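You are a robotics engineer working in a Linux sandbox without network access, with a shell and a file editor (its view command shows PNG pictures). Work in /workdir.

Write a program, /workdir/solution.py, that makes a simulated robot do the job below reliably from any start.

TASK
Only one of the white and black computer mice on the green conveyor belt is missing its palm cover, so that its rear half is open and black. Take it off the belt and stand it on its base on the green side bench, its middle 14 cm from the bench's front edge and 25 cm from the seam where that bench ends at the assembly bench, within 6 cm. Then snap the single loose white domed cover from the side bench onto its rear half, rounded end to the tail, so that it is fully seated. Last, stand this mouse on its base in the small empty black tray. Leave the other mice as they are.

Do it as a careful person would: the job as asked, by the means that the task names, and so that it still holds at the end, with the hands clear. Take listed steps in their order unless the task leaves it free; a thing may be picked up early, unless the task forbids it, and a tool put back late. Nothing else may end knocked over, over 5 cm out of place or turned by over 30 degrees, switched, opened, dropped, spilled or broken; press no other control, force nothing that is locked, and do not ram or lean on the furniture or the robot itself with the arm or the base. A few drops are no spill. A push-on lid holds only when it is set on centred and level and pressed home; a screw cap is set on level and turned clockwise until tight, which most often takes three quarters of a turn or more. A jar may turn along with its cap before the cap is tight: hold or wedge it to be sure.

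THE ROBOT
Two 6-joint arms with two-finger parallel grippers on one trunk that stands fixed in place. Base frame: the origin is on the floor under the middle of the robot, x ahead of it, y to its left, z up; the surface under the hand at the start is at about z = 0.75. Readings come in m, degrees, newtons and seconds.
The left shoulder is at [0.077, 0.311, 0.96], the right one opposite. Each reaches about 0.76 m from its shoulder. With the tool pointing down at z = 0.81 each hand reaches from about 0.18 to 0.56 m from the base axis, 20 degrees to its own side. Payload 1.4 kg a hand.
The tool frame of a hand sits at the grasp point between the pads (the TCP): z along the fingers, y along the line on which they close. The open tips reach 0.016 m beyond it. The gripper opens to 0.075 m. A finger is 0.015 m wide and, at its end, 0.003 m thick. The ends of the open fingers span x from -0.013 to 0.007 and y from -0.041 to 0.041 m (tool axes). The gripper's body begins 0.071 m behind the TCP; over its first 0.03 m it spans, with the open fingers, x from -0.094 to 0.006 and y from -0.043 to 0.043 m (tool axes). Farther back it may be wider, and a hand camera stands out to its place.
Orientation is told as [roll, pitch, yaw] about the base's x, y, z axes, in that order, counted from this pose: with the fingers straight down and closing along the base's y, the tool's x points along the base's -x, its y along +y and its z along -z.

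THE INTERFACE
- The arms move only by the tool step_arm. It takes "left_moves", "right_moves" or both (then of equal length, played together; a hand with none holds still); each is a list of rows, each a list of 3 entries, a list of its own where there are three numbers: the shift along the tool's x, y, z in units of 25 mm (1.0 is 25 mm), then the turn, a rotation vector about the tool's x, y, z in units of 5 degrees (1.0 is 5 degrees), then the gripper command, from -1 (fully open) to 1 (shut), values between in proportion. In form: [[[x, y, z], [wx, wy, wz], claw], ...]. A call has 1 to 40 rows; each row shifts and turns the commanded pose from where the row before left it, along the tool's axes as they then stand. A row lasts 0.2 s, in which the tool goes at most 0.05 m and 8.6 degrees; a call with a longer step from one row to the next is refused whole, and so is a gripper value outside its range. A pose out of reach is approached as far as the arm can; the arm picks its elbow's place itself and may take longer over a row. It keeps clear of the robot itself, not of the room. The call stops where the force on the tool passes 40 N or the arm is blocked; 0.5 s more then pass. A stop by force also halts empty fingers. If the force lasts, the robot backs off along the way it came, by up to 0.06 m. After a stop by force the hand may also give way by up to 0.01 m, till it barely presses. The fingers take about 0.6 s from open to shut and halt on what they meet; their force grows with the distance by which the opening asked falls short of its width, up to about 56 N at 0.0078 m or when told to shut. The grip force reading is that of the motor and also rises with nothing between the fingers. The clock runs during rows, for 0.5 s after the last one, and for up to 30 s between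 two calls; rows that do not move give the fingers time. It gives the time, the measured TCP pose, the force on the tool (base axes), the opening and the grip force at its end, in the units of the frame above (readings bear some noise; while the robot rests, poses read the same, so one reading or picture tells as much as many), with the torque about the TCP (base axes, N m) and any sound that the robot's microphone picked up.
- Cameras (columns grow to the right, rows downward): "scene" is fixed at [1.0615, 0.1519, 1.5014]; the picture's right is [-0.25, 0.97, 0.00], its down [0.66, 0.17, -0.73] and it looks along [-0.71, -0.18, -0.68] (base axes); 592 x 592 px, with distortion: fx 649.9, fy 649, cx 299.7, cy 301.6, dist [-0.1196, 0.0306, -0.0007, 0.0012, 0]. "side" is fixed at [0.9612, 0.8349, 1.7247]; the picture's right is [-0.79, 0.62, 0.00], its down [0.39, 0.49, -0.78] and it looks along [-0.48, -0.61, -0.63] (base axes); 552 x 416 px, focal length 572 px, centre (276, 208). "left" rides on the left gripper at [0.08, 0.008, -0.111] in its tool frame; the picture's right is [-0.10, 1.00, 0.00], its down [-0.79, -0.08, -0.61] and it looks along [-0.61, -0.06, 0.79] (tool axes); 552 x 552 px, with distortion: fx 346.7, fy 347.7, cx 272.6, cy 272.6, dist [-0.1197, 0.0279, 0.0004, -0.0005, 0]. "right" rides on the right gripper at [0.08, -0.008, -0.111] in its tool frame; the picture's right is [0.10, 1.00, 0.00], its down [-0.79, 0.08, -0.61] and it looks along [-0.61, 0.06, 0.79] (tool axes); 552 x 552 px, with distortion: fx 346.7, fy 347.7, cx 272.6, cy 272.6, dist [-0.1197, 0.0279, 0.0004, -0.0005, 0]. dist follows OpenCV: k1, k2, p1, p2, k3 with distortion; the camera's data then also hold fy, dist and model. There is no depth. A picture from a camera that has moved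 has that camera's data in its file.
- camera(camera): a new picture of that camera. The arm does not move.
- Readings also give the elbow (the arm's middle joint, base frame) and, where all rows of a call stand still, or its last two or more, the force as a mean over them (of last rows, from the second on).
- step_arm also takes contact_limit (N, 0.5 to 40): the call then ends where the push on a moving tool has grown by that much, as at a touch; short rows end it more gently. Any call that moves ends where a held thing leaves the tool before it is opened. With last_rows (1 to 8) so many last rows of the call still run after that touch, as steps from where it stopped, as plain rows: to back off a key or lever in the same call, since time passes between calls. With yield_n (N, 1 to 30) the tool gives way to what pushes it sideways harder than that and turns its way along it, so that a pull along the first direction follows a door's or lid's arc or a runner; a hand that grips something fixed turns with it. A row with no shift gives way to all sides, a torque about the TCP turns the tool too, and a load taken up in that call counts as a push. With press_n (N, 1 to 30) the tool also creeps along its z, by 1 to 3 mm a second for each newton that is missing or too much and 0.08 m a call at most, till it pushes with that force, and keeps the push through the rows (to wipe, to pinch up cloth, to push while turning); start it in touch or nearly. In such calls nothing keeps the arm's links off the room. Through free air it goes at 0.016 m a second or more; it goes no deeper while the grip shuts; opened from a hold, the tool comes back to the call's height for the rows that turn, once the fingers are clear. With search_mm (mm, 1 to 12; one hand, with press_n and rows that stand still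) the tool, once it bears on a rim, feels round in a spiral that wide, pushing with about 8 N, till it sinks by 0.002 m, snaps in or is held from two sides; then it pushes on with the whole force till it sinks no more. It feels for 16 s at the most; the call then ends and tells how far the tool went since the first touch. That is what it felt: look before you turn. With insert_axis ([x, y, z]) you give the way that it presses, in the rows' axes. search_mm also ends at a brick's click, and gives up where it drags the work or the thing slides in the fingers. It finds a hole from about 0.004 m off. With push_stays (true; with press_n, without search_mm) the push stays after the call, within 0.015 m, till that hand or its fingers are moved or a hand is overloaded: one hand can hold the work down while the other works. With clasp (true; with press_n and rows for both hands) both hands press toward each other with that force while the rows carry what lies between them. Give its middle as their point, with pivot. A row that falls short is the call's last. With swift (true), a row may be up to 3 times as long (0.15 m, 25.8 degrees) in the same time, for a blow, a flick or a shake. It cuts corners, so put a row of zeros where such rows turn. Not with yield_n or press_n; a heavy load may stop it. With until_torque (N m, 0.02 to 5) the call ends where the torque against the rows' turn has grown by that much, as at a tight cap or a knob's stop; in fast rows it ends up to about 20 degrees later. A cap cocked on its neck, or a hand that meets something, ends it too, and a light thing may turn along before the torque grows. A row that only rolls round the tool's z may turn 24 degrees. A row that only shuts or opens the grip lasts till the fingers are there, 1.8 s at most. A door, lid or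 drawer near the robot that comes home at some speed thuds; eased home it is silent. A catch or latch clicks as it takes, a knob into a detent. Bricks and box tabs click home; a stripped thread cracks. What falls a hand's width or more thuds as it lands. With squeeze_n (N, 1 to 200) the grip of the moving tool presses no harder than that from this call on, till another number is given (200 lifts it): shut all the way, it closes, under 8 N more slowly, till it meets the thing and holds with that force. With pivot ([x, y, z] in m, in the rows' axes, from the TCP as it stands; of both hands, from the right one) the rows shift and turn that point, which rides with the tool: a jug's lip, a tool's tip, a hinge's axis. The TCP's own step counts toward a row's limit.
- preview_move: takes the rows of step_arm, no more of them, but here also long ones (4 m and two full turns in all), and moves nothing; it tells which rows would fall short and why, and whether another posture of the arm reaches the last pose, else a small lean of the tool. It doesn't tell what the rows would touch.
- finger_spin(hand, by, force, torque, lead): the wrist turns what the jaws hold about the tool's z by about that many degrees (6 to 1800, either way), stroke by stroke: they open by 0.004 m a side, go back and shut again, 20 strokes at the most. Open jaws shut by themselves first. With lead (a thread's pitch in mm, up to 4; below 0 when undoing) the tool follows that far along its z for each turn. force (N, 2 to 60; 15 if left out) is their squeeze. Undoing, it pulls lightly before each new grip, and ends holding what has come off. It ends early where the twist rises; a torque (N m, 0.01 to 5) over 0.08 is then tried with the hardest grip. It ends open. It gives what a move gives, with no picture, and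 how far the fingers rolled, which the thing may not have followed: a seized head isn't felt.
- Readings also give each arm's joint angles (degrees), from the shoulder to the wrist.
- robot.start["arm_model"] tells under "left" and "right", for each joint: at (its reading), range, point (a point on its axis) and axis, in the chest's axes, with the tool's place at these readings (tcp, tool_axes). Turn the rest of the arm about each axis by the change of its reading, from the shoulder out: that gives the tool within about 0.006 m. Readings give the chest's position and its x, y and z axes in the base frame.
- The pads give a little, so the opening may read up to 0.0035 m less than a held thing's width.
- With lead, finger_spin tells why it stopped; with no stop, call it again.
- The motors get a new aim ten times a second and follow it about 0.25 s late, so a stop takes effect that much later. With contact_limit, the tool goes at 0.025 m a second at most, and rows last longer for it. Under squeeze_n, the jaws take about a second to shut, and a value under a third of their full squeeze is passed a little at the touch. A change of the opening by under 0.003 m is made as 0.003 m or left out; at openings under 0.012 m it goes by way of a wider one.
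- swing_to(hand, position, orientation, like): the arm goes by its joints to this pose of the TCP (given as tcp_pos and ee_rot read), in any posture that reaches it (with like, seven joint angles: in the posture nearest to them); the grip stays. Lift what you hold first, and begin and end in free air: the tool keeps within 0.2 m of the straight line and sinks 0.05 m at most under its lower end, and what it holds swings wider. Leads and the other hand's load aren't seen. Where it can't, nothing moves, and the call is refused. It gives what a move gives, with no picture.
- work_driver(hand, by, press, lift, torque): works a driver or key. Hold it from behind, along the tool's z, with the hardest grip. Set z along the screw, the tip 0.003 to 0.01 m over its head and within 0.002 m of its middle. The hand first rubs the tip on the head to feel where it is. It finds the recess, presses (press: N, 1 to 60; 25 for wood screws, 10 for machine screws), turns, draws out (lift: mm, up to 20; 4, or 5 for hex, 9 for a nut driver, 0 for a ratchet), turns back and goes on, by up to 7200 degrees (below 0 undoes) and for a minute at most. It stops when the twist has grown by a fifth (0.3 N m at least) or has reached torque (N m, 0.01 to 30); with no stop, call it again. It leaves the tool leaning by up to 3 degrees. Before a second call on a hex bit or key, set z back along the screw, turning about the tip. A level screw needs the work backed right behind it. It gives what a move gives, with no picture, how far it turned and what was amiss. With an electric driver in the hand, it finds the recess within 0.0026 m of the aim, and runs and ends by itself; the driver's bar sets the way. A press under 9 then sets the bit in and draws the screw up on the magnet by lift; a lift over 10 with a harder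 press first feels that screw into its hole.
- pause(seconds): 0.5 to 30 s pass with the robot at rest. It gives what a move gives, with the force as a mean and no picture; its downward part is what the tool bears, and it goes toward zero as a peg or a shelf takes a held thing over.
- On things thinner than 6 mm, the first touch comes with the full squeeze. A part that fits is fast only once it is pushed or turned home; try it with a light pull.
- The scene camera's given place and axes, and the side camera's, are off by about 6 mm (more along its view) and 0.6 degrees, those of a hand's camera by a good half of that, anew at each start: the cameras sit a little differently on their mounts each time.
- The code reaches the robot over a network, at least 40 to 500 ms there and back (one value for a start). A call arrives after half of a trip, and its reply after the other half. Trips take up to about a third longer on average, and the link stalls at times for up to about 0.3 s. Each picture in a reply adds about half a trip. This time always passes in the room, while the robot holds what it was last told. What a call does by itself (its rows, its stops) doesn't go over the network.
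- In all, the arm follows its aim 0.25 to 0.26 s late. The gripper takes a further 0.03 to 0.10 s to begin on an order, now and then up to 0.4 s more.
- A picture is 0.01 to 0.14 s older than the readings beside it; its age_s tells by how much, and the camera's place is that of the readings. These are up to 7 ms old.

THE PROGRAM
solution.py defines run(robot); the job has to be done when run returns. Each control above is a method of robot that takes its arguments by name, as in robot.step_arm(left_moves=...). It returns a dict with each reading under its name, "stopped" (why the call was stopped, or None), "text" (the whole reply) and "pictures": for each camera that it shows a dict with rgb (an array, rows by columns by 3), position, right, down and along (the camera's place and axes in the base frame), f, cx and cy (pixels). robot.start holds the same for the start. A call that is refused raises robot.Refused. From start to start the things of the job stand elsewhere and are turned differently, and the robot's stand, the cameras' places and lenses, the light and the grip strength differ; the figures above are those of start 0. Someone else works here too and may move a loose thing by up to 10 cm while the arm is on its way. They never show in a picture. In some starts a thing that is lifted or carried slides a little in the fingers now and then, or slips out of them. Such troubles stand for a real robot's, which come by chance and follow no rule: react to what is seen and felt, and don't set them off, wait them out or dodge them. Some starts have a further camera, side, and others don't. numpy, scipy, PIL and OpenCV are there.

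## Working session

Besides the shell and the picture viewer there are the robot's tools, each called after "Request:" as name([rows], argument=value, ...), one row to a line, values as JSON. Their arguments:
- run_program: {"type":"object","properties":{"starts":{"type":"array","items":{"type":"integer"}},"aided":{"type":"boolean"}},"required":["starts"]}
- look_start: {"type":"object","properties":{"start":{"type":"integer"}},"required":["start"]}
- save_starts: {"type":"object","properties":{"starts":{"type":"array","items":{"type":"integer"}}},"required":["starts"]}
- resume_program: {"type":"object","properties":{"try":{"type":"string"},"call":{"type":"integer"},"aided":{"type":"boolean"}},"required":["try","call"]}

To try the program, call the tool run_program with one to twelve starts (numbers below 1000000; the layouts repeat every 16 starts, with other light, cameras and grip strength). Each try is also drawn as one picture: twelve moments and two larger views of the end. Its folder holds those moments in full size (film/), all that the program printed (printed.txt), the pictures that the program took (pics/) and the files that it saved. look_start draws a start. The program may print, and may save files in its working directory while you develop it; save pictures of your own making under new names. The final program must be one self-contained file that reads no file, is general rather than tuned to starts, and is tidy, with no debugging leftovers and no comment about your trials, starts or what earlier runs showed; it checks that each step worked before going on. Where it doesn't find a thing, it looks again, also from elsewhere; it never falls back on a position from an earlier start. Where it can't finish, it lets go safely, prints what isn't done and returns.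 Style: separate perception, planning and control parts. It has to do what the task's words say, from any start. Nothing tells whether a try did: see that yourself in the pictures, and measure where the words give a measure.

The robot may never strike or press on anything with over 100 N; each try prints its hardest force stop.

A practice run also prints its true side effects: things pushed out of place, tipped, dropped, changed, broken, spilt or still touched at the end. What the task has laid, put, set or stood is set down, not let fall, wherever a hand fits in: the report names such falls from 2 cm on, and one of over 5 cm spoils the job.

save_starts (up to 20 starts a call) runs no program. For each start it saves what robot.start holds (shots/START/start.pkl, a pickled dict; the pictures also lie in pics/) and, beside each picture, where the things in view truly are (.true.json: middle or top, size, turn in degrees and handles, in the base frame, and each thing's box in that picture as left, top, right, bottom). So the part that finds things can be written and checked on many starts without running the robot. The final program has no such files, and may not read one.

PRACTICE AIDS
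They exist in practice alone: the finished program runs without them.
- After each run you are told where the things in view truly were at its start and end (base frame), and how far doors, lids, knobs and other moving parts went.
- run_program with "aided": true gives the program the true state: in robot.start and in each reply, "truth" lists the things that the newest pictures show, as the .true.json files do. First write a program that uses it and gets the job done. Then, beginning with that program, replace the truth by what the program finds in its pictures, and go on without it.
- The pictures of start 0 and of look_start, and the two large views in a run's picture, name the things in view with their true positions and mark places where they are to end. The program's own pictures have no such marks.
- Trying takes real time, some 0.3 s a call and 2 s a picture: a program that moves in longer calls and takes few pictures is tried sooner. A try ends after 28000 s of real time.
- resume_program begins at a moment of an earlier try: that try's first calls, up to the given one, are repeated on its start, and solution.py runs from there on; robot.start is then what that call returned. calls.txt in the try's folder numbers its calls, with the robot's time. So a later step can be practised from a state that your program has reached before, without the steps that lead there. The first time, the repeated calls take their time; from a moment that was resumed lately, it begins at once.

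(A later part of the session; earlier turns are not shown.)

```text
truly, at the start (base frame, m): loose-covered mouse middle [0.597, 0.141, 0.772], turned -150.0 degrees; side bench top [0.34, 0.08, 0.75], turned -90.0 degrees; black tray top [0.317, -0.334, 0.754], turned -41.0 degrees; bag of light guides middle [0.355, 0.5, 0.798], turned -90.0 degrees; white palm cover middle [0.34, -0.07, 0.762], turned -90.0 degrees; black parts tray middle [0.317, -0.334, 0.76], turned -41.0 degrees; frosted light guide middle [0.515, -0.215, 0.757], turned -81.0 degrees; frosted light guide middle [0.53, -0.238, 0.759], turned 0.0 degrees; frosted light guide middle [0.543, -0.225, 0.752], turned -157.0 degrees; frosted light guide middle [0.545, -0.239, 0.758], turned -134.0 degrees; frosted light guide middle [0.548, -0.251, 0.76], turned -110.0 degrees; frosted light guide middle [0.555, -0.264, 0.77], turned -180.0 degrees; frosted light guide middle [0.556, -0.268, 0.761], turned -111.0 degrees; frosted light guide middle [0.57, -0.252, 0.767], turned 52.0 degrees; frosted light guide middle [0.562, -0.274, 0.754], turned -131.0 degrees; frosted light guide middle [0.57, -0.275, 0.762], turned -8.0 degrees
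truly, at the end (base frame, m): loose-covered mouse middle [0.318, -0.332, 0.773], turned -49.0 degrees; side bench top [0.34, 0.08, 0.75], turned -90.0 degrees; black tray top [0.317, -0.334, 0.754], turned -41.0 degrees; bag of light guides middle [0.355, 0.5, 0.798], turned -90.0 degrees; left mouse button middle [0.31, -0.364, 0.781], turned to -0.0 degrees (shut 0.0, open 1.0); scroll wheel middle [0.292, -0.355, 0.778], turned to 0.0 degrees (shut 0.0, open 360.0); yellow speed button middle [0.311, -0.339, 0.788], slid to -0.0 (shut 0.0, open 0.001); yellow thumb button middle [0.329, -0.364, 0.776], slid to -0.0 (shut 0.0, open 0.001); right mouse button middle [0.286, -0.336, 0.781], turned to -0.0 degrees (shut 0.0, open 1.0); frosted light guide middle [0.326, -0.325, 0.782], turned -49.0 degrees; black parts tray middle [0.317, -0.334, 0.76], turned -41.0 degrees; white palm cover middle [0.347, -0.307, 0.778], turned -49.0 degrees; right mouse button middle [0.574, 0.318, 0.78], turned to -0.0 degrees (shut 0.0, open 1.0); scroll wheel middle [0.566, 0.3, 0.777], turned to -0.0 degrees (shut 0.0, open 360.0); frosted light guide middle [0.53, -0.238, 0.759], turned 0.0 degrees; frosted light guide middle [0.556, -0.268, 0.761], turned -111.0 degrees
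truly, parts that move: left mouse button turns from 0 (shut) to 1 (open) degrees: -0 at the start, -0 to -0 on the way, -0 at the end; right mouse button turns from 0 (shut) to 1 (open) degrees: -0 at the start, -0 to -0 on the way, -0 at the end; scroll wheel turns from 0 (shut) to 360 (open) degrees: -0 at the start, -0 to -0 on the way, 0 at the end; right mouse button turns from 0 (shut) to 1 (open) degrees: -0 at the start, -0 to -0 on the way, -0 at the end; scroll wheel turns from 0 (shut) to 360 (open) degrees: -0 at the start, -0 to -0 on the way, -0 at the end; left mouse button turns from 0 (shut) to 1 (open) degrees: -0 at the start, -0 to -0 on the way, -0 at the end; right mouse button turns from 0 (shut) to 1 (open) degrees: -0 at the start, -0 to -0 on the way, -0 at the end; left mouse button turns from 0 (shut) to 1 (open) degrees: -0 at the start, -0 to -0 on the way, -0 at the end
Done.

start 742004: the program ran to its end; ended at 295 s after 148 calls; force stops 0; side effects: none; picture: runs/058_start742004/film.png
truly, at the start (base frame, m): loose-covered mouse middle [0.577, 0.2, 0.772], turned -74.0 degrees; side bench top [0.34, 0.13, 0.75], turned -90.0 degrees; black tray top [0.292, -0.299, 0.754], turned 143.0 degrees; bag of light guides middle [0.355, 0.55, 0.798], turned -90.0 degrees; white palm cover middle [0.34, -0.02, 0.762], turned -90.0 degrees; black parts tray middle [0.292, -0.299, 0.76], turned 143.0 degrees; frosted light guide middle [0.515, -0.165, 0.757], turned -81.0 degrees; frosted light guide middle [0.53, -0.188, 0.759], turned 0.0 degrees; frosted light guide middle [0.543, -0.175, 0.752], turned -157.0 degrees; frosted light guide middle [0.545, -0.189, 0.758], turned -134.0 degrees; frosted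 light guide middle [0.548, -0.201, 0.76], turned -110.0 degrees; frosted light guide middle [0.555, -0.214, 0.77], turned -180.0 degrees; frosted light guide middle [0.556, -0.218, 0.761], turned -111.0 degrees; left mouse button middle [0.554, 0.689, 0.78], turned to -0.0 degrees (shut 0.0, open 1.0); frosted light guide middle [0.57, -0.202, 0.767], turned 52.0 degrees; yellow thumb button middle [0.564, 0.673, 0.775], slid to -0.0 (shut 0.0, open 0.001)
truly, at the end (base frame, m): loose-covered mouse middle [0.297, -0.298, 0.773], turned -44.0 degrees; side bench top [0.34, 0.13, 0.75], turned -90.0 degrees; black tray top [0.292, -0.299, 0.754], turned 143.0 degrees; bag of light guides middle [0.355, 0.55, 0.798], turned -90.0 degrees; left mouse button middle [0.291, -0.33, 0.781], turned to -0.0 degrees (shut 0.0, open 1.0); yellow thumb button middle [0.31, -0.329, 0.776], slid to -0.0 (shut 0.0, open 0.001); scroll wheel middle [0.273, -0.323, 0.778], turned to 0.0 degrees (shut 0.0, open 360.0); yellow speed button middle [0.29, -0.305, 0.788], slid to -0.0 (shut 0.0, open 0.001); right mouse button middle [0.265, -0.305, 0.781], turned to -0.0 degrees (shut 0.0, open 1.0); frosted light guide middle [0.304, -0.291, 0.782], turned -44.0 degrees; black parts tray middle [0.292, -0.299, 0.76], turned 143.0 degrees; white palm cover middle [0.324, -0.271, 0.778], turned -44.0 degrees; right mouse button middle [0.574, 0.368, 0.78], turned to -0.0 degrees (shut 0.0, open 1.0); scroll wheel middle [0.566, 0.35, 0.777], turned to -0.0 degrees (shut 0.0, open 360.0); left mouse button middle [0.574, 0.332, 0.78], turned to -0.0 degrees (shut 0.0, open 1.0); yellow speed button middle [0.591, 0.35, 0.787], slid to -0.0 (shut 0.0, open 0.001)
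truly, parts that move: left mouse button turns from 0 (shut) to 1 (open) degrees: -0 at the start, -0 to -0 on the way, -0 at the end; yellow thumb button slides from 0 (shut) to 1 (open) mm: -0 at the start, -0 to -0 on the way, -0 at the end; right mouse button turns from 0 (shut) to 1 (open) degrees: -0 at the start, -0 to -0 on the way, -0 at the end; scroll wheel turns from 0 (shut) to 360 (open) degrees: -0 at the start, -0 to -0 on the way, -0 at the end; left mouse button turns from 0 (shut) to 1 (open) degrees: -0 at the start, -0 to -0 on the way, -0 at the end; yellow speed button slides from 0 (shut) to 1 (open) mm: -0 at the start, -0 to -0 on the way, -0 at the end; left mouse button turns from 0 (shut) to 1 (open) degrees: -0 at the start, -0 to -0 on the way, -0 at the end; scroll wheel turns from 0 (shut) to 360 (open) degrees: -0 at the start, -0 to -0 on the way, -0 at the end
Done.

start 742005: the program ran to its end; ended at 268 s after 163 calls; force stops 0; side effects: none; picture: runs/058_start742005/film.png
truly, at the start (base frame, m): loose-covered mouse middle [0.636, 0.129, 0.772], turned -155.0 degrees; side bench top [0.34, 0.08, 0.75], turned -90.0 degrees; black tray top [0.35, -0.358, 0.754], turned -168.0 degrees; bag of light guides middle [0.355, 0.5, 0.798], turned -90.0 degrees; white palm cover middle [0.34, -0.07, 0.762], turned -90.0 degrees; left mouse button middle [0.554, 0.639, 0.78], turned to -0.0 degrees (shut 0.0, open 1.0); scroll wheel middle [0.55, 0.659, 0.777], turned to -0.0 degrees (shut 0.0, open 360.0); black parts tray middle [0.35, -0.358, 0.76], turned -168.0 degrees; right mouse button middle [0.574, 0.318, 0.78], turned to -0.0 degrees (shut 0.0, open 1.0); right mouse button middle [0.562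, 0.674, 0.78], turned to -0.0 degrees (shut 0.0, open 1.0); scroll wheel middle [0.566, 0.3, 0.777], turned to -0.0 degrees (shut 0.0, open 360.0); finished mouse middle [0.584, 0.65, 0.772], turned -104.0 degrees; frosted light guide middle [0.515, -0.215, 0.757], turned -81.0 degrees; yellow speed button middle [0.591, 0.3, 0.787], slid to -0.0 (shut 0.0, open 0.001); left mouse button middle [0.574, 0.282, 0.78], turned to -0.0 degrees (shut 0.0, open 1.0); frosted light guide middle [0.53, -0.238, 0.759], turned 0.0 degrees
truly, at the end (base frame, m): loose-covered mouse middle [0.351, -0.361, 0.773], turned 5.0 degrees; side bench top [0.34, 0.08, 0.75], turned -90.0 degrees; black tray top [0.35, -0.358, 0.754], turned -168.0 degrees; bag of light guides middle [0.355, 0.5, 0.798], turned -90.0 degrees; right mouse button middle [0.335, -0.389, 0.781], turned to -0.0 degrees (shut 0.0, open 1.0); yellow speed button middle [0.352, -0.37, 0.788], slid to -0.0 (shut 0.0, open 0.001); scroll wheel middle [0.354, -0.395, 0.778], turned to 0.0 degrees (shut 0.0, open 360.0); left mouse button middle [0.372, -0.386, 0.781], turned to -0.0 degrees (shut 0.0, open 1.0); frosted light guide middle [0.35, -0.35, 0.782], turned 5.0 degrees; yellow thumb button middle [0.383, -0.371, 0.776], slid to -0.0 (shut 0.0, open 0.001); white palm cover middle [0.348, -0.322, 0.778], turned 5.0 degrees; black parts tray middle [0.35, -0.358, 0.76], turned -168.0 degrees; right mouse button middle [0.574, 0.318, 0.78], turned to -0.0 degrees (shut 0.0, open 1.0); frosted light guide middle [0.53, -0.238, 0.759], turned 0.0 degrees; scroll wheel middle [0.566, 0.3, 0.777], turned to -0.0 degrees (shut 0.0, open 360.0); frosted light guide middle [0.555, -0.264, 0.77], turned -180.0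 degrees
truly, parts that move: left mouse button turns from 0 (shut) to 1 (open) degrees: -0 at the start, -0 to -0 on the way, -0 at the end; scroll wheel turns from 0 (shut) to 360 (open) degrees: -0 at the start, -0 to -0 on the way, -0 at the end; right mouse button turns from 0 (shut) to 1 (open) degrees: -0 at the start, -0 to -0 on the way, -0 at the end; right mouse button turns from 0 (shut) to 1 (open) degrees: -0 at the start, -0 to -0 on the way, -0 at the end; scroll wheel turns from 0 (shut) to 360 (open) degrees: -0 at the start, -0 to -0 on the way, -0 at the end; yellow speed button slides from 0 (shut) to 1 (open) mm: -0 at the start, -0 to -0 on the way, -0 at the end; left mouse button turns from 0 (shut) to 1 (open) degrees: -0 at the start, -0 to -0 on the way, -0 at the end; left mouse button turns from 0 (shut) to 1 (open) degrees: -0 at the start, -0 to -0 on the way, -0 at the end
Done.

start 742006: the program ran to its end; ended at 281 s after 156 calls; force stops 0; side effects: none; picture: runs/058_start742006/film.png
truly, at the start (base frame, m): loose-covered mouse middle [0.694, 0.196, 0.772], turned 77.0 degrees; side bench top [0.39, 0.13, 0.75], turned -90.0 degrees; black tray top [0.414, -0.223, 0.754], turned 88.0 degrees; bag of light guides middle [0.405, 0.55, 0.798], turned -90.0 degrees; white palm cover middle [0.39, -0.02, 0.762], turned -90.0 degrees; black parts tray middle [0.414, -0.223, 0.76], turned 88.0 degrees; frosted light guide middle [0.565, -0.165, 0.757], turned -81.0 degrees; frosted light guide middle [0.58, -0.188, 0.759], turned 0.0 degrees; frosted light guide middle [0.593, -0.175, 0.752], turned -157.0 degrees; frosted light guide middle [0.595, -0.189, 0.758], turned -134.0 degrees; frosted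 light guide middle [0.598, -0.201, 0.76], turned -110.0 degrees; frosted light guide middle [0.605, -0.214, 0.77], turned -180.0 degrees; frosted light guide middle [0.606, -0.218, 0.761], turned -111.0 degrees; frosted light guide middle [0.62, -0.202, 0.767], turned 52.0 degrees; frosted light guide middle [0.612, -0.224, 0.754], turned -131.0 degrees; left mouse button middle [0.608, 0.026, 0.78], turned to -0.0 degrees (shut 0.0, open 1.0)
truly, at the end (base frame, m): loose-covered mouse middle [0.412, -0.222, 0.773], turned 96.0 degrees; side bench top [0.39, 0.13, 0.75], turned -90.0 degrees; black tray top [0.414, -0.223, 0.754], turned 88.0 degrees; bag of light guides middle [0.405, 0.55, 0.798], turned -90.0 degrees; white palm cover middle [0.374, -0.226, 0.778], turned 97.0 degrees; frosted light guide middle [0.402, -0.223, 0.782], turned 96.0 degrees; yellow speed button middle [0.422, -0.221, 0.788], slid to -0.0 (shut 0.0, open 0.001); right mouse button middle [0.44, -0.238, 0.781], turned to -0.0 degrees (shut 0.0, open 1.0); black parts tray middle [0.414, -0.223, 0.76], turned 88.0 degrees; scroll wheel middle [0.446, -0.219, 0.778], turned to -0.0 degrees (shut 0.0, open 360.0); left mouse button middle [0.437, -0.201, 0.781], turned to -0.0 degrees (shut 0.0, open 1.0); yellow thumb button middle [0.421, -0.19, 0.776], slid to -0.0 (shut 0.0, open 0.001); scroll wheel middle [0.616, 0.35, 0.777], turned to -0.0 degrees (shut 0.0, open 360.0); right mouse button middle [0.624, 0.368, 0.78], turned to -0.0 degrees (shut 0.0, open 1.0); left mouse button middle [0.624, 0.332, 0.78], turned to -0.0 degrees (shut 0.0, open 1.0); yellow speed button middle [0.641, 0.35, 0.787], slid to -0.0 (shut 0.0, open 0.001)
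truly, parts that move: left mouse button turns from 0 (shut) to 1 (open) degrees: -0 at the start, -0 to -0 on the way, -0 at the end; scroll wheel turns from 0 (shut) to 360 (open) degrees: -0 at the start, -0 to -0 on the way, -0 at the end; right mouse button turns from 0 (shut) to 1 (open) degrees: -0 at the start, -0 to -0 on the way, -0 at the end; yellow speed button slides from 0 (shut) to 1 (open) mm: -0 at the start, -0 to -0 on the way, -0 at the end; yellow thumb button slides from 0 (shut) to 1 (open) mm: -0 at the start, -0 to -0 on the way, -0 at the end; left mouse button turns from 0 (shut) to 1 (open) degrees: -0 at the start, -0 to -0 on the way, -0 at the end; scroll wheel turns from 0 (shut) to 360 (open) degrees: -0 at the start, -0 to -0 on the way, -0 at the end; right mouse button turns from 0 (shut) to 1 (open) degrees: -0 at the start, -0 to -0 on the way, -0 at the end
Done.

start 742007: the program ran to its end; ended at 258 s after 155 calls; force stops 0; side effects: none; picture: runs/058_start742007/film.png
truly, at the start (base frame, m): loose-covered mouse middle [0.625, 0.195, 0.772], turned 99.0 degrees; side bench top [0.34, 0.08, 0.75], turned -90.0 degrees; black tray top [0.289, -0.324, 0.754], turned 54.0 degrees; bag of light guides middle [0.355, 0.5, 0.798], turned -90.0 degrees; white palm cover middle [0.34, -0.07, 0.762], turned -90.0 degrees; left mouse button middle [0.554, 0.639, 0.78], turned to -0.0 degrees (shut 0.0, open 1.0); black parts tray middle [0.289, -0.324, 0.76], turned 54.0 degrees; right mouse button middle [0.562, 0.674, 0.78], turned to -0.0 degrees (shut 0.0, open 1.0); finished mouse middle [0.584, 0.65, 0.772], turned -104.0 degrees; frosted light guide middle [0.515, -0.215, 0.757], turned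 -81.0 degrees; right mouse button middle [0.574, 0.318, 0.78], turned to -0.0 degrees (shut 0.0, open 1.0); scroll wheel middle [0.566, 0.3, 0.777], turned to -0.0 degrees (shut 0.0, open 360.0); left mouse button middle [0.558, -0.024, 0.78], turned to -0.0 degrees (shut 0.0, open 1.0); frosted light guide middle [0.53, -0.238, 0.759], turned 0.0 degrees; white palm cover middle [0.621, 0.641, 0.777], turned -104.0 degrees; scroll wheel middle [0.555, -0.004, 0.777], turned to -0.0 degrees (shut 0.0, open 360.0)
truly, at the end (base frame, m): loose-covered mouse middle [0.289, -0.325, 0.773], turned 54.0 degrees; side bench top [0.34, 0.08, 0.75], turned -90.0 degrees; black tray top [0.289, -0.324, 0.754], turned 54.0 degrees; bag of light guides middle [0.355, 0.5, 0.798], turned -90.0 degrees; right mouse button middle [0.299, -0.355, 0.781], turned to -0.0 degrees (shut 0.0, open 1.0); yellow speed button middle [0.296, -0.33, 0.788], slid to -0.0 (shut 0.0, open 0.001); scroll wheel middle [0.316, -0.345, 0.778], turned to -0.0 degrees (shut 0.0, open 360.0); frosted light guide middle [0.28, -0.318, 0.782], turned 54.0 degrees; left mouse button middle [0.321, -0.326, 0.781], turned to -0.0 degrees (shut 0.0, open 1.0); white palm cover middle [0.257, -0.302, 0.778], turned 53.0 degrees; yellow thumb button middle [0.317, -0.307, 0.776], slid to -0.0 (shut 0.0, open 0.001); black parts tray middle [0.289, -0.324, 0.76], turned 54.0 degrees; left mouse button middle [0.554, 0.639, 0.78], turned to -0.0 degrees (shut 0.0, open 1.0); right mouse button middle [0.574, 0.318, 0.78], turned to -0.0 degrees (shut 0.0, open 1.0); scroll wheel middle [0.566, 0.3, 0.777], turned to -0.0 degrees (shut 0.0, open 360.0); right mouse button middle [0.562, 0.674, 0.78], turned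 to -0.0 degrees (shut 0.0, open 1.0)
truly, parts that move: left mouse button turns from 0 (shut) to 1 (open) degrees: -0 at the start, -0 to -0 on the way, -0 at the end; right mouse button turns from 0 (shut) to 1 (open) degrees: -0 at the start, -0 to -0 on the way, -0 at the end; right mouse button turns from 0 (shut) to 1 (open) degrees: -0 at the start, -0 to -0 on the way, -0 at the end; scroll wheel turns from 0 (shut) to 360 (open) degrees: -0 at the start, -0 to -0 on the way, -0 at the end; left mouse button turns from 0 (shut) to 1 (open) degrees: -0 at the start, -0 to -0 on the way, -0 at the end; scroll wheel turns from 0 (shut) to 360 (open) degrees: -0 at the start, -0 to -0 on the way, -0 at the end; scroll wheel turns from 0 (shut) to 360 (open) degrees: -0 at the start, -0 to -0 on the way, -0 at the end; yellow thumb button slides from 0 (shut) to 1 (open) mm: -0 at the start, -0 to -0 on the way, -0 at the end
Done.

start 742008: the program ran to its end; ended at 261 s after 167 calls; force stops 0; side effects: none; picture: runs/058_start742008/film.png
truly, at the start (base frame, m): loose-covered mouse middle [0.695, 0.179, 0.772], turned -116.0 degrees; side bench top [0.34, 0.08, 0.75], turned -90.0 degrees; black tray top [0.366, -0.364, 0.754], turned -168.0 degrees; bag of light guides middle [0.355, 0.5, 0.798], turned -90.0 degrees; white palm cover middle [0.34, -0.07, 0.762], turned -90.0 degrees; frosted light guide middle [0.515, -0.215, 0.757], turned -81.0 degrees; black parts tray middle [0.366, -0.364, 0.76], turned -168.0 degrees; frosted light guide middle [0.53, -0.238, 0.759], turned 0.0 degrees; frosted light guide middle [0.543, -0.225, 0.752], turned -157.0 degrees; frosted light guide middle [0.545, -0.239, 0.758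], turned -134.0 degrees; frosted light guide middle [0.548, -0.251, 0.76], turned -110.0 degrees; frosted light guide middle [0.555, -0.264, 0.77], turned -180.0 degrees; frosted light guide middle [0.556, -0.268, 0.761], turned -111.0 degrees; frosted light guide middle [0.57, -0.252, 0.767], turned 52.0 degrees; frosted light guide middle [0.562, -0.274, 0.754], turned -131.0 degrees; frosted light guide middle [0.57, -0.275, 0.762], turned -8.0 degrees
truly, at the end (base frame, m): loose-covered mouse middle [0.365, -0.367, 0.773], turned 177.0 degrees; side bench top [0.34, 0.08, 0.75], turned -90.0 degrees; black tray top [0.366, -0.364, 0.754], turned -168.0 degrees; bag of light guides middle [0.355, 0.5, 0.798], turned -90.0 degrees; white palm cover middle [0.363, -0.405, 0.778], turned 177.0 degrees; frosted light guide middle [0.365, -0.377, 0.782], turned 177.0 degrees; yellow speed button middle [0.366, -0.357, 0.788], slid to -0.0 (shut 0.0, open 0.001); yellow thumb button middle [0.335, -0.352, 0.776], slid to -0.0 (shut 0.0, open 0.001); left mouse button middle [0.348, -0.339, 0.781], turned to -0.0 degrees (shut 0.0, open 1.0); scroll wheel middle [0.367, -0.332, 0.778], turned to -0.0 degrees (shut 0.0, open 360.0); right mouse button middle [0.385, -0.341, 0.781], turned to -0.0 degrees (shut 0.0, open 1.0); black parts tray middle [0.366, -0.364, 0.76], turned -168.0 degrees; left mouse button middle [0.554, 0.639, 0.78], turned to -0.0 degrees (shut 0.0, open 1.0); scroll wheel middle [0.55, 0.659, 0.777], turned to -0.0 degrees (shut 0.0, open 360.0); frosted light guide middle [0.53, -0.238, 0.759], turned 0.0 degrees; yellow speed button middle [0.574, 0.653, 0.787], slid to -0.0 (shut 0.0, open 0.001)
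truly, parts that move: left mouse button turns from 0 (shut) to 1 (open) degrees: -0 at the start, -0 to -0 on the way, -0 at the end; scroll wheel turns from 0 (shut) to 360 (open) degrees: -0 at the start, -0 to -0 on the way, -0 at the end; yellow speed button slides from 0 (shut) to 1 (open) mm: -0 at the start, -0 to -0 on the way, -0 at the end; right mouse button turns from 0 (shut) to 1 (open) degrees: -0 at the start, -0 to -0 on the way, -0 at the end; right mouse button turns from 0 (shut) to 1 (open) degrees: -0 at the start, -0 to -0 on the way, -0 at the end; scroll wheel turns from 0 (shut) to 360 (open) degrees: -0 at the start, -0 to -0 on the way, -0 at the end; yellow thumb button slides from 0 (shut) to 1 (open) mm: -0 at the start, -0 to -0 on the way, -0 at the end; left mouse button turns from 0 (shut) to 1 (open) degrees: -0 at the start, -0 to -0 on the way, -0 at the end
Done.

start 742009: the program ran to its end; ended at 320 s after 171 calls; force stops 0; side effects: none; picture: runs/058_start742009/film.png
truly, at the start (base frame, m): loose-covered mouse middle [0.631, 0.243, 0.772], turned -82.0 degrees; side bench top [0.34, 0.13, 0.75], turned -90.0 degrees; black tray top [0.361, -0.317, 0.754], turned 162.0 degrees; white palm cover middle [0.34, -0.02, 0.762], turned -90.0 degrees; frosted light guide middle [0.515, -0.165, 0.757], turned -81.0 degrees; bag of light guides middle [0.355, 0.55, 0.798], turned -90.0 degrees; frosted light guide middle [0.53, -0.188, 0.759], turned 0.0 degrees; black parts tray middle [0.361, -0.317, 0.76], turned 162.0 degrees; frosted light guide middle [0.545, -0.189, 0.758], turned -134.0 degrees; frosted light guide middle [0.543, -0.175, 0.752], turned -157.0 degrees; frosted light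 guide middle [0.548, -0.201, 0.76], turned -110.0 degrees; frosted light guide middle [0.555, -0.214, 0.77], turned -180.0 degrees; frosted light guide middle [0.556, -0.218, 0.761], turned -111.0 degrees; frosted light guide middle [0.57, -0.202, 0.767], turned 52.0 degrees; frosted light guide middle [0.562, -0.224, 0.754], turned -131.0 degrees; frosted light guide middle [0.57, -0.225, 0.762], turned -8.0 degrees
truly, at the end (base frame, m): loose-covered mouse middle [0.36, -0.318, 0.773], turned 170.0 degrees; side bench top [0.34, 0.13, 0.75], turned -90.0 degrees; black tray top [0.361, -0.317, 0.754], turned 162.0 degrees; bag of light guides middle [0.355, 0.55, 0.798], turned -90.0 degrees; white palm cover middle [0.353, -0.356, 0.778], turned 170.0 degrees; frosted light guide middle [0.358, -0.329, 0.782], turned 170.0 degrees; yellow speed button middle [0.362, -0.309, 0.788], slid to -0.0 (shut 0.0, open 0.001); yellow thumb button middle [0.332, -0.3, 0.776], slid to -0.0 (shut 0.0, open 0.001); left mouse button middle [0.347, -0.289, 0.781], turned to -0.0 degrees (shut 0.0, open 1.0); black parts tray middle [0.361, -0.317, 0.76], turned 162.0 degrees; right mouse button middle [0.383, -0.296, 0.781], turned to -0.0 degrees (shut 0.0, open 1.0); scroll wheel middle [0.366, -0.284, 0.778], turned to -0.0 degrees (shut 0.0, open 360.0); right mouse button middle [0.574, 0.368, 0.78], turned to -0.0 degrees (shut 0.0, open 1.0); scroll wheel middle [0.566, 0.35, 0.777], turned to -0.0 degrees (shut 0.0, open 360.0); left mouse button middle [0.574, 0.332, 0.78], turned to -0.0 degrees (shut 0.0, open 1.0); left mouse button middle [0.554, 0.689, 0.78], turned to -0.0 degrees (shut 0.0, open 1.0)
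truly, parts that move: right mouse button turns from 0 (shut) to 1 (open) degrees: -0 at the start, -0 to -0 on the way, -0 at the end; scroll wheel turns from 0 (shut) to 360 (open) degrees: -0 at the start, -0 to -0 on the way, -0 at the end; left mouse button turns from 0 (shut) to 1 (open) degrees: -0 at the start, -0 to -0 on the way, -0 at the end; yellow speed button slides from 0 (shut) to 1 (open) mm: -0 at the start, -0 to -0 on the way, -0 at the end; left mouse button turns from 0 (shut) to 1 (open) degrees: -0 at the start, -0 to -0 on the way, -0 at the end; scroll wheel turns from 0 (shut) to 360 (open) degrees: -0 at the start, -0 to -0 on the way, -0 at the end; right mouse button turns from 0 (shut) to 1 (open) degrees: -0 at the start, -0 to -0 on the way, -0 at the end; scroll wheel turns from 0 (shut) to 360 (open) degrees: -0 at the start, -0 to -0 on the way, -0 at the end
Done.

start 742010: the program ran to its end; ended at 319 s after 205 calls; force stops 0; side effects: none; picture: runs/058_start742010/film.png
truly, at the start (base frame, m): loose-covered mouse middle [0.697, 0.188, 0.772], turned -93.0 degrees; side bench top [0.39, 0.18, 0.75], turned -90.0 degrees; black tray top [0.421, -0.154, 0.754], turned 13.0 degrees; white palm cover middle [0.39, 0.03, 0.762], turned -90.0 degrees; black parts tray middle [0.421, -0.154, 0.76], turned 13.0 degrees; left mouse button middle [0.624, 0.382, 0.78], turned to -0.0 degrees (shut 0.0, open 1.0); scroll wheel middle [0.616, 0.4, 0.777], turned to -0.0 degrees (shut 0.0, open 360.0); yellow thumb button middle [0.638, 0.369, 0.775], slid to -0.0 (shut 0.0, open 0.001); right mouse button middle [0.618, 0.111, 0.78], turned to -0.0 degrees (shut 0.0, open 1.0); scroll wheel middle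 [0.605, 0.096, 0.777], turned to -0.0 degrees (shut 0.0, open 360.0); right mouse button middle [0.624, 0.418, 0.78], turned to -0.0 degrees (shut 0.0, open 1.0); yellow speed button middle [0.641, 0.4, 0.787], slid to -0.0 (shut 0.0, open 0.001); scroll wheel middle [0.662, 0.19, 0.777], turned to -0.0 degrees (shut 0.0, open 360.0); left mouse button middle [0.608, 0.076, 0.78], turned to -0.0 degrees (shut 0.0, open 1.0); right mouse button middle [0.671, 0.208, 0.78], turned to -0.0 degrees (shut 0.0, open 1.0); yellow speed button middle [0.629, 0.089, 0.787], slid to -0.0 (shut 0.0, open 0.001)
truly, at the end (base frame, m): loose-covered mouse middle [0.423, -0.156, 0.773], turned -174.0 degrees; side bench top [0.39, 0.18, 0.75], turned -90.0 degrees; black tray top [0.421, -0.154, 0.754], turned 13.0 degrees; bag of light guides middle [0.405, 0.6, 0.798], turned -90.0 degrees; white palm cover middle [0.427, -0.195, 0.778], turned -173.0 degrees; frosted light guide middle [0.424, -0.167, 0.782], turned -174.0 degrees; yellow thumb button middle [0.391, -0.147, 0.776], slid to -0.0 (shut 0.0, open 0.001); yellow speed button middle [0.422, -0.147, 0.788], slid to -0.0 (shut 0.0, open 0.001); scroll wheel middle [0.616, 0.4, 0.777], turned to -0.0 degrees (shut 0.0, open 360.0); right mouse button middle [0.624, 0.418, 0.78], turned to -0.0 degrees (shut 0.0, open 1.0); left mouse button middle [0.402, -0.132, 0.781], turned to -0.0 degrees (shut 0.0, open 1.0); black parts tray middle [0.421, -0.154, 0.76], turned 13.0 degrees; left mouse button middle [0.624, 0.382, 0.78], turned to -0.0 degrees (shut 0.0, open 1.0); yellow speed button middle [0.641, 0.4, 0.787], slid to -0.0 (shut 0.0, open 0.001); scroll wheel middle [0.419, -0.122, 0.778], turned to -0.0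 degrees (shut 0.0, open 360.0); right mouse button middle [0.438, -0.128, 0.781], turned to -0.0 degrees (shut 0.0, open 1.0)
truly, parts that move: left mouse button turns from 0 (shut) to 1 (open) degrees: -0 at the start, -0 to -0 on the way, -0 at the end; scroll wheel turns from 0 (shut) to 360 (open) degrees: -0 at the start, -0 to -0 on the way, -0 at the end; yellow thumb button slides from 0 (shut) to 1 (open) mm: -0 at the start, -0 to -0 on the way, -0 at the end; right mouse button turns from 0 (shut) to 1 (open) degrees: -0 at the start, -0 to -0 on the way, -0 at the end; scroll wheel turns from 0 (shut) to 360 (open) degrees: -0 at the start, -0 to -0 on the way, -0 at the end; right mouse button turns from 0 (shut) to 1 (open) degrees: -0 at the start, -0 to -0 on the way, -0 at the end; yellow speed button slides from 0 (shut) to 1 (open) mm: -0 at the start, -0 to -0 on the way, -0 at the end; scroll wheel turns from 0 (shut) to 360 (open) degrees: -0 at the start, -0 to -0 on the way, -0 at the end
Done.

start 742011: the program ran to its end; ended at 259 s after 173 calls; force stops 0; side effects: none; picture: runs/058_start742011/film.png
truly, at the start (base frame, m): loose-covered mouse middle [0.583, 0.157, 0.772], turned -99.0 degrees; side bench top [0.34, 0.13, 0.75], turned -90.0 degrees; black tray top [0.316, -0.187, 0.754], turned 36.0 degrees; bag of light guides middle [0.355, 0.55, 0.798], turned -90.0 degrees; black parts tray middle [0.316, -0.187, 0.76], turned 36.0 degrees; white palm cover middle [0.34, -0.02, 0.762], turned -90.0 degrees; frosted light guide middle [0.515, -0.165, 0.757], turned -81.0 degrees; frosted light guide middle [0.53, -0.188, 0.759], turned 0.0 degrees; frosted light guide middle [0.543,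 -0.175, 0.752], turned -157.0 degrees; frosted light guide middle [0.545, -0.189, 0.758], turned -134.0 degrees; frosted light guide middle [0.548, -0.201, 0.76], turned -110.0 degrees; frosted light guide middle [0.555, -0.214, 0.77], turned -180.0 degrees; frosted light guide middle [0.556, -0.218, 0.761], turned -111.0 degrees; frosted light guide middle [0.57, -0.202, 0.767], turned 52.0 degrees; left mouse button middle [0.558, 0.026, 0.78], turned to -0.0 degrees (shut 0.0, open 1.0); frosted light guide middle [0.562, -0.224, 0.754], turned -131.0 degrees
truly, at the end (base frame, m): loose-covered mouse middle [0.318, -0.186, 0.773], turned -143.0 degrees; side bench top [0.34, 0.13, 0.75], turned -90.0 degrees; black tray top [0.316, -0.187, 0.754], turned 36.0 degrees; bag of light guides middle [0.355, 0.55, 0.798], turned -90.0 degrees; white palm cover middle [0.341, -0.217, 0.778], turned -143.0 degrees; frosted light guide middle [0.324, -0.194, 0.782], turned -143.0 degrees; yellow thumb button middle [0.286, -0.194, 0.776], slid to -0.0 (shut 0.0, open 0.001); yellow speed button middle [0.312, -0.178, 0.788], slid to -0.0 (shut 0.0, open 0.001); left mouse button middle [0.287, -0.176, 0.781], turned to -0.0 degrees (shut 0.0, open 1.0); black parts tray middle [0.316, -0.187, 0.76], turned 36.0 degrees; scroll wheel middle [0.297, -0.158, 0.778], turned to 0.0 degrees (shut 0.0, open 360.0); right mouse button middle [0.316, -0.154, 0.781], turned to -0.0 degrees (shut 0.0, open 1.0); right mouse button middle [0.574, 0.368, 0.78], turned to -0.0 degrees (shut 0.0, open 1.0); scroll wheel middle [0.566, 0.35, 0.777], turned to -0.0 degrees (shut 0.0, open 360.0); left mouse button middle [0.574, 0.332, 0.78], turned to -0.0 degrees (shut 0.0, open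 1.0); yellow speed button middle [0.591, 0.35, 0.787], slid to -0.0 (shut 0.0, open 0.001)
truly, parts that move: left mouse button turns from 0 (shut) to 1 (open) degrees: -0 at the start, -0 to -0 on the way, -0 at the end; right mouse button turns from 0 (shut) to 1 (open) degrees: -0 at the start, -0 to -0 on the way, -0 at the end; scroll wheel turns from 0 (shut) to 360 (open) degrees: -0 at the start, -0 to -0 on the way, 0 at the end; yellow speed button slides from 0 (shut) to 1 (open) mm: -0 at the start, -0 to -0 on the way, -0 at the end; yellow thumb button slides from 0 (shut) to 1 (open) mm: -0 at the start, -0 to -0 on the way, -0 at the end; scroll wheel turns from 0 (shut) to 360 (open) degrees: -0 at the start, -0 to -0 on the way, -0 at the end; right mouse button turns from 0 (shut) to 1 (open) degrees: -0 at the start, -0 to -0 on the way, -0 at the end; left mouse button turns from 0 (shut) to 1 (open) degrees: -0 at the start, -0 to -0 on the way, -0 at the end
Done.
```

Request:
run_program(starts=[742012,742013,742014,742015])

```text
start 742012: the program ran to its end; ended at 301 s after 199 calls; force stops 0; side effects: none; picture: runs/059_start742012/film.png
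truly, at the start (base frame, m): loose-covered mouse middle [0.614, 0.251, 0.772], turned -90.0 degrees; side bench top [0.29, 0.18, 0.75], turned -90.0 degrees; black tray top [0.321, -0.15, 0.754], turned 156.0 degrees; white palm cover middle [0.29, 0.03, 0.762], turned -90.0 degrees; black parts tray middle [0.321, -0.15, 0.76], turned 156.0 degrees; right mouse button middle [0.518, 0.111, 0.78], turned to -0.0 degrees (shut 0.0, open 1.0); scroll wheel middle [0.505, 0.096, 0.777], turned to -0.0 degrees (shut 0.0, open 360.0); left mouse button middle [0.524, 0.382, 0.78], turned to -0.0 degrees (shut 0.0, open 1.0); scroll wheel middle [0.516, 0.4, 0.777], turned to -0.0 degrees (shut 0.0, open 360.0); yellow thumb button middle [0.538, 0.369, 0.775], slid to -0.0 (shut 0.0, open 0.001); scroll wheel middle [0.579, 0.251, 0.777], turned to -0.0 degrees (shut 0.0, open 360.0); left mouse button middle [0.508, 0.076, 0.78], turned to -0.0 degrees (shut 0.0, open 1.0); yellow speed button middle [0.529, 0.089, 0.787], slid to -0.0 (shut 0.0, open 0.001); yellow speed button middle [0.541, 0.4, 0.787], slid to -0.0 (shut 0.0, open 0.001); left mouse button middle [0.587, 0.233, 0.78], turned to -0.0 degrees (shut 0.0, open 1.0); right mouse button middle [0.587, 0.269, 0.78], turned to -0.0 degrees (shut 0.0, open 1.0)
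truly, at the end (base frame, m): loose-covered mouse middle [0.324, -0.153, 0.773], turned -39.0 degrees; side bench top [0.29, 0.18, 0.75], turned -90.0 degrees; black tray top [0.321, -0.15, 0.754], turned 156.0 degrees; bag of light guides middle [0.305, 0.6, 0.798], turned -90.0 degrees; scroll wheel middle [0.516, 0.4, 0.777], turned to -0.0 degrees (shut 0.0, open 360.0); right mouse button middle [0.524, 0.418, 0.78], turned to -0.0 degrees (shut 0.0, open 1.0); left mouse button middle [0.524, 0.382, 0.78], turned to -0.0 degrees (shut 0.0, open 1.0); yellow speed button middle [0.541, 0.4, 0.787], slid to -0.0 (shut 0.0, open 0.001); yellow thumb button middle [0.538, 0.369, 0.775], slid to -0.0 (shut 0.0, open 0.001); left mouse button middle [0.322, -0.185, 0.781], turned to -0.0 degrees (shut 0.0, open 1.0); finished mouse middle [0.551, 0.4, 0.772], turned -90.0 degrees; frosted light guide middle [0.561, 0.4, 0.781], turned -90.0 degrees; scroll wheel middle [0.302, -0.18, 0.778], turned to -0.0 degrees (shut 0.0, open 360.0); yellow thumb button middle [0.34, -0.182, 0.776], slid to -0.0 (shut 0.0, open 0.001); yellow speed button middle [0.318, -0.161, 0.788], slid to -0.0 (shut 0.0, open 0.001); right mouse button middle [0.293, -0.162, 0.781], turned to -0.0 degrees (shut 0.0, open 1.0)
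truly, parts that move: right mouse button turns from 0 (shut) to 1 (open) degrees: -0 at the start, -0 to -0 on the way, -0 at the end; scroll wheel turns from 0 (shut) to 360 (open) degrees: -0 at the start, -0 to -0 on the way, -0 at the end; left mouse button turns from 0 (shut) to 1 (open) degrees: -0 at the start, -0 to -0 on the way, -0 at the end; scroll wheel turns from 0 (shut) to 360 (open) degrees: -0 at the start, -0 to -0 on the way, -0 at the end; yellow thumb button slides from 0 (shut) to 1 (open) mm: -0 at the start, -0 to -0 on the way, -0 at the end; scroll wheel turns from 0 (shut) to 360 (open) degrees: -0 at the start, -0 to -0 on the way, -0 at the end; left mouse button turns from 0 (shut) to 1 (open) degrees: -0 at the start, -0 to -0 on the way, -0 at the end; yellow speed button slides from 0 (shut) to 1 (open) mm: -0 at the start, -0 to -0 on the way, -0 at the end
Done.

start 742013: the program ran to its end; ended at 254 s after 157 calls; force stops 0; side effects: none; picture: runs/059_start742013/film.png
truly, at the start (base frame, m): loose-covered mouse middle [0.686, 0.186, 0.772], turned -125.0 degrees; side bench top [0.34, 0.08, 0.75], turned -90.0 degrees; black tray top [0.356, -0.279, 0.754], turned 98.0 degrees; white palm cover middle [0.34, -0.07, 0.762], turned -90.0 degrees; bag of light guides middle [0.355, 0.5, 0.798], turned -90.0 degrees; black parts tray middle [0.356, -0.279, 0.76], turned 98.0 degrees; frosted light guide middle [0.515, -0.215, 0.757], turned -81.0 degrees; frosted light guide middle [0.53, -0.238, 0.759], turned 0.0 degrees; frosted light guide middle [0.543, -0.225, 0.752], turned -157.0 degrees; left mouse button middle [0.558, -0.024, 0.78], turned to -0.0 degrees (shut 0.0, open 1.0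); frosted light guide middle [0.545, -0.239, 0.758], turned -134.0 degrees; yellow thumb button middle [0.568, -0.04, 0.775], slid to -0.0 (shut 0.0, open 0.001); scroll wheel middle [0.555, -0.004, 0.777], turned to -0.0 degrees (shut 0.0, open 360.0); frosted light guide middle [0.548, -0.251, 0.76], turned -110.0 degrees; frosted light guide middle [0.555, -0.264, 0.77], turned -180.0 degrees; yellow speed button middle [0.579, -0.011, 0.787], slid to -0.0 (shut 0.0, open 0.001)
truly, at the end (base frame, m): loose-covered mouse middle [0.355, -0.278, 0.773], turned 98.0 degrees; side bench top [0.34, 0.08, 0.75], turned -90.0 degrees; black tray top [0.356, -0.279, 0.754], turned 98.0 degrees; bag of light guides middle [0.355, 0.5, 0.798], turned -90.0 degrees; white palm cover middle [0.317, -0.283, 0.778], turned 97.0 degrees; frosted light guide middle [0.344, -0.28, 0.782], turned 98.0 degrees; yellow speed button middle [0.365, -0.277, 0.788], slid to -0.0 (shut 0.0, open 0.001); right mouse button middle [0.384, -0.293, 0.781], turned to -0.0 degrees (shut 0.0, open 1.0); scroll wheel middle [0.389, -0.274, 0.778], turned to 0.0 degrees (shut 0.0, open 360.0); black parts tray middle [0.356, -0.279, 0.76], turned 98.0 degrees; left mouse button middle [0.379, -0.257, 0.781], turned to -0.0 degrees (shut 0.0, open 1.0); yellow thumb button middle [0.363, -0.246, 0.776], slid to -0.0 (shut 0.0, open 0.001); left mouse button middle [0.554, 0.639, 0.78], turned to -0.0 degrees (shut 0.0, open 1.0); yellow thumb button middle [0.564, 0.623, 0.775], slid to -0.0 (shut 0.0, open 0.001); scroll wheel middle [0.55, 0.659, 0.777], turned to -0.0 degrees (shut 0.0, open 360.0); right mouse button middle [0.574, 0.318, 0.78], turned to -0.0 degrees (shut 0.0, open 1.0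)
truly, parts that move: left mouse button turns from 0 (shut) to 1 (open) degrees: -0 at the start, -0 to -0 on the way, -0 at the end; yellow thumb button slides from 0 (shut) to 1 (open) mm: -0 at the start, -0 to -0 on the way, -0 at the end; scroll wheel turns from 0 (shut) to 360 (open) degrees: -0 at the start, -0 to -0 on the way, 0 at the end; yellow speed button slides from 0 (shut) to 1 (open) mm: -0 at the start, -0 to -0 on the way, -0 at the end; left mouse button turns from 0 (shut) to 1 (open) degrees: -0 at the start, -0 to -0 on the way, -0 at the end; right mouse button turns from 0 (shut) to 1 (open) degrees: -0 at the start, -0 to -0 on the way, -0 at the end; scroll wheel turns from 0 (shut) to 360 (open) degrees: -0 at the start, -0 to -0 on the way, -0 at the end; scroll wheel turns from 0 (shut) to 360 (open) degrees: -0 at the start, -0 to -0 on the way, -0 at the end
Done.

start 742014: the program ran to its end; ended at 518 s after 253 calls; force stops 0; side effects: none; picture: runs/059_start742014/film.png
truly, at the start (base frame, m): loose-covered mouse middle [0.714, 0.155, 0.772], turned -119.0 degrees; side bench top [0.34, 0.08, 0.75], turned -90.0 degrees; black tray top [0.38, -0.287, 0.754], turned -72.0 degrees; black parts tray middle [0.38, -0.287, 0.76], turned -72.0 degrees; white palm cover middle [0.34, -0.07, 0.762], turned -90.0 degrees; frosted light guide middle [0.515, -0.215, 0.757], turned -81.0 degrees; frosted light guide middle [0.53, -0.238, 0.759], turned 0.0 degrees; frosted light guide middle [0.545, -0.239, 0.758], turned -134.0 degrees; frosted light guide middle [0.543, -0.225, 0.752], turned -157.0 degrees; frosted light guide middle [0.548, -0.251, 0.76], turned -110.0 degrees; frosted light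 guide middle [0.555, -0.264, 0.77], turned -180.0 degrees; frosted light guide middle [0.556, -0.268, 0.761], turned -111.0 degrees; frosted light guide middle [0.57, -0.252, 0.767], turned 52.0 degrees; left mouse button middle [0.574, 0.282, 0.78], turned to -0.0 degrees (shut 0.0, open 1.0); frosted light guide middle [0.562, -0.274, 0.754], turned -131.0 degrees; scroll wheel middle [0.566, 0.3, 0.777], turned to -0.0 degrees (shut 0.0, open 360.0)
truly, at the end (base frame, m): loose-covered mouse middle [0.383, -0.288, 0.773], turned -80.0 degrees; side bench top [0.34, 0.08, 0.75], turned -90.0 degrees; black tray top [0.38, -0.287, 0.754], turned -72.0 degrees; bag of light guides middle [0.355, 0.5, 0.798], turned -90.0 degrees; left mouse button middle [0.36, -0.311, 0.781], turned to -0.0 degrees (shut 0.0, open 1.0); yellow thumb button middle [0.376, -0.321, 0.776], slid to -0.0 (shut 0.0, open 0.001); scroll wheel middle [0.349, -0.294, 0.778], turned to -0.0 degrees (shut 0.0, open 360.0); yellow speed button middle [0.373, -0.29, 0.788], slid to -0.0 (shut 0.0, open 0.001); right mouse button middle [0.354, -0.275, 0.781], turned to -0.0 degrees (shut 0.0, open 1.0); frosted light guide middle [0.393, -0.287, 0.782], turned -80.0 degrees; black parts tray middle [0.38, -0.287, 0.76], turned -72.0 degrees; white palm cover middle [0.421, -0.282, 0.778], turned -80.0 degrees; left mouse button middle [0.554, 0.639, 0.78], turned to -0.0 degrees (shut 0.0, open 1.0); right mouse button middle [0.574, 0.318, 0.78], turned to -0.0 degrees (shut 0.0, open 1.0); scroll wheel middle [0.566, 0.3, 0.777], turned to -0.0 degrees (shut 0.0, open 360.0); frosted light guide middle [0.53, -0.238, 0.759], turned 0.0 degrees
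truly, parts that move: left mouse button turns from 0 (shut) to 1 (open) degrees: -0 at the start, -0 to -0 on the way, -0 at the end; scroll wheel turns from 0 (shut) to 360 (open) degrees: -0 at the start, -0 to -0 on the way, -0 at the end; right mouse button turns from 0 (shut) to 1 (open) degrees: -0 at the start, -0 to -0 on the way, -0 at the end; right mouse button turns from 0 (shut) to 1 (open) degrees: -0 at the start, -0 to -0 on the way, -0 at the end; scroll wheel turns from 0 (shut) to 360 (open) degrees: -0 at the start, -0 to -0 on the way, -0 at the end; left mouse button turns from 0 (shut) to 1 (open) degrees: -0 at the start, -0 to -0 on the way, -0 at the end; right mouse button turns from 0 (shut) to 1 (open) degrees: -0 at the start, -0 to -0 on the way, -0 at the end; yellow thumb button slides from 0 (shut) to 1 (open) mm: -0 at the start, -0 to -0 on the way, -0 at the end
Looking again, because the left arm did not get through (stopped in row 6 (left hand): the held thing left the tool; the commanded pose is now the measured one)
Looking again, because the open mouse is not where it was
Done.

start 742015: the program ran to its end; ended at 248 s after 154 calls; force stops 0; side effects: none; picture: runs/059_start742015/film.png
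truly, at the start (base frame, m): loose-covered mouse middle [0.645, 0.188, 0.772], turned -130.0 degrees; side bench top [0.34, 0.13, 0.75], turned -90.0 degrees; black tray top [0.352, -0.268, 0.754], turned 120.0 degrees; bag of light guides middle [0.355, 0.551, 0.798], turned -90.0 degrees; white palm cover middle [0.34, -0.02, 0.762], turned -90.0 degrees; black parts tray middle [0.352, -0.268, 0.76], turned 120.0 degrees; frosted light guide middle [0.515, -0.165, 0.757], turned -81.0 degrees; frosted light guide middle [0.53, -0.188, 0.759], turned 0.0 degrees; frosted light guide middle [0.543, -0.175, 0.752], turned -157.0 degrees; frosted light guide middle [0.545, -0.189, 0.758], turned -134.0 degrees; frosted light guide middle [0.548, -0.201, 0.76], turned -110.0 degrees; frosted light guide middle [0.555, -0.214, 0.77], turned -179.0 degrees; frosted light guide middle [0.556, -0.218, 0.761], turned -111.0 degrees; frosted light guide middle [0.57, -0.202, 0.767], turned 52.0 degrees; left mouse button middle [0.558, 0.026, 0.78], turned to -0.0 degrees (shut 0.0, open 1.0); frosted light guide middle [0.562, -0.224, 0.754], turned -131.0 degrees
truly, at the end (base frame, m): loose-covered mouse middle [0.354, -0.268, 0.773], turned 128.0 degrees; side bench top [0.34, 0.13, 0.75], turned -90.0 degrees; black tray top [0.352, -0.268, 0.754], turned 120.0 degrees; bag of light guides middle [0.355, 0.551, 0.798], turned -90.0 degrees; white palm cover middle [0.323, -0.292, 0.778], turned 128.0 degrees; frosted light guide middle [0.345, -0.275, 0.782], turned 128.0 degrees; yellow speed button middle [0.361, -0.262, 0.788], slid to -0.0 (shut 0.0, open 0.001); right mouse button middle [0.386, -0.266, 0.781], turned to -0.0 degrees (shut 0.0, open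 1.0); black parts tray middle [0.352, -0.268, 0.76], turned 120.0 degrees; yellow thumb button middle [0.345, -0.236, 0.776], slid to -0.0 (shut 0.0, open 0.001); left mouse button middle [0.364, -0.238, 0.781], turned to -0.0 degrees (shut 0.0, open 1.0); scroll wheel middle [0.381, -0.247, 0.778], turned to 0.0 degrees (shut 0.0, open 360.0); right mouse button middle [0.574, 0.368, 0.78], turned to -0.0 degrees (shut 0.0, open 1.0); scroll wheel middle [0.566, 0.35, 0.777], turned to -0.0 degrees (shut 0.0, open 360.0); left mouse button middle [0.574, 0.332, 0.78], turned to -0.0 degrees (shut 0.0, open 1.0); yellow speed button middle [0.591, 0.35, 0.787], slid to -0.0 (shut 0.0, open 0.001)
truly, parts that move: left mouse button turns from 0 (shut) to 1 (open) degrees: -0 at the start, -0 to -0 on the way, -0 at the end; right mouse button turns from 0 (shut) to 1 (open) degrees: -0 at the start, -0 to -0 on the way, -0 at the end; scroll wheel turns from 0 (shut) to 360 (open) degrees: -0 at the start, -0 to -0 on the way, 0 at the end; left mouse button turns from 0 (shut) to 1 (open) degrees: -0 at the start, -0 to -0 on the way, -0 at the end; yellow speed button slides from 0 (shut) to 1 (open) mm: -0 at the start, -0 to -0 on the way, -0 at the end; yellow thumb button slides from 0 (shut) to 1 (open) mm: -0 at the start, -0 to -0 on the way, -0 at the end; left mouse button turns from 0 (shut) to 1 (open) degrees: -0 at the start, -0 to -0 on the way, -0 at the end; scroll wheel turns from 0 (shut) to 360 (open) degrees: -0 at the start, -0 to -0 on the way, -0 at the end
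Done.
```

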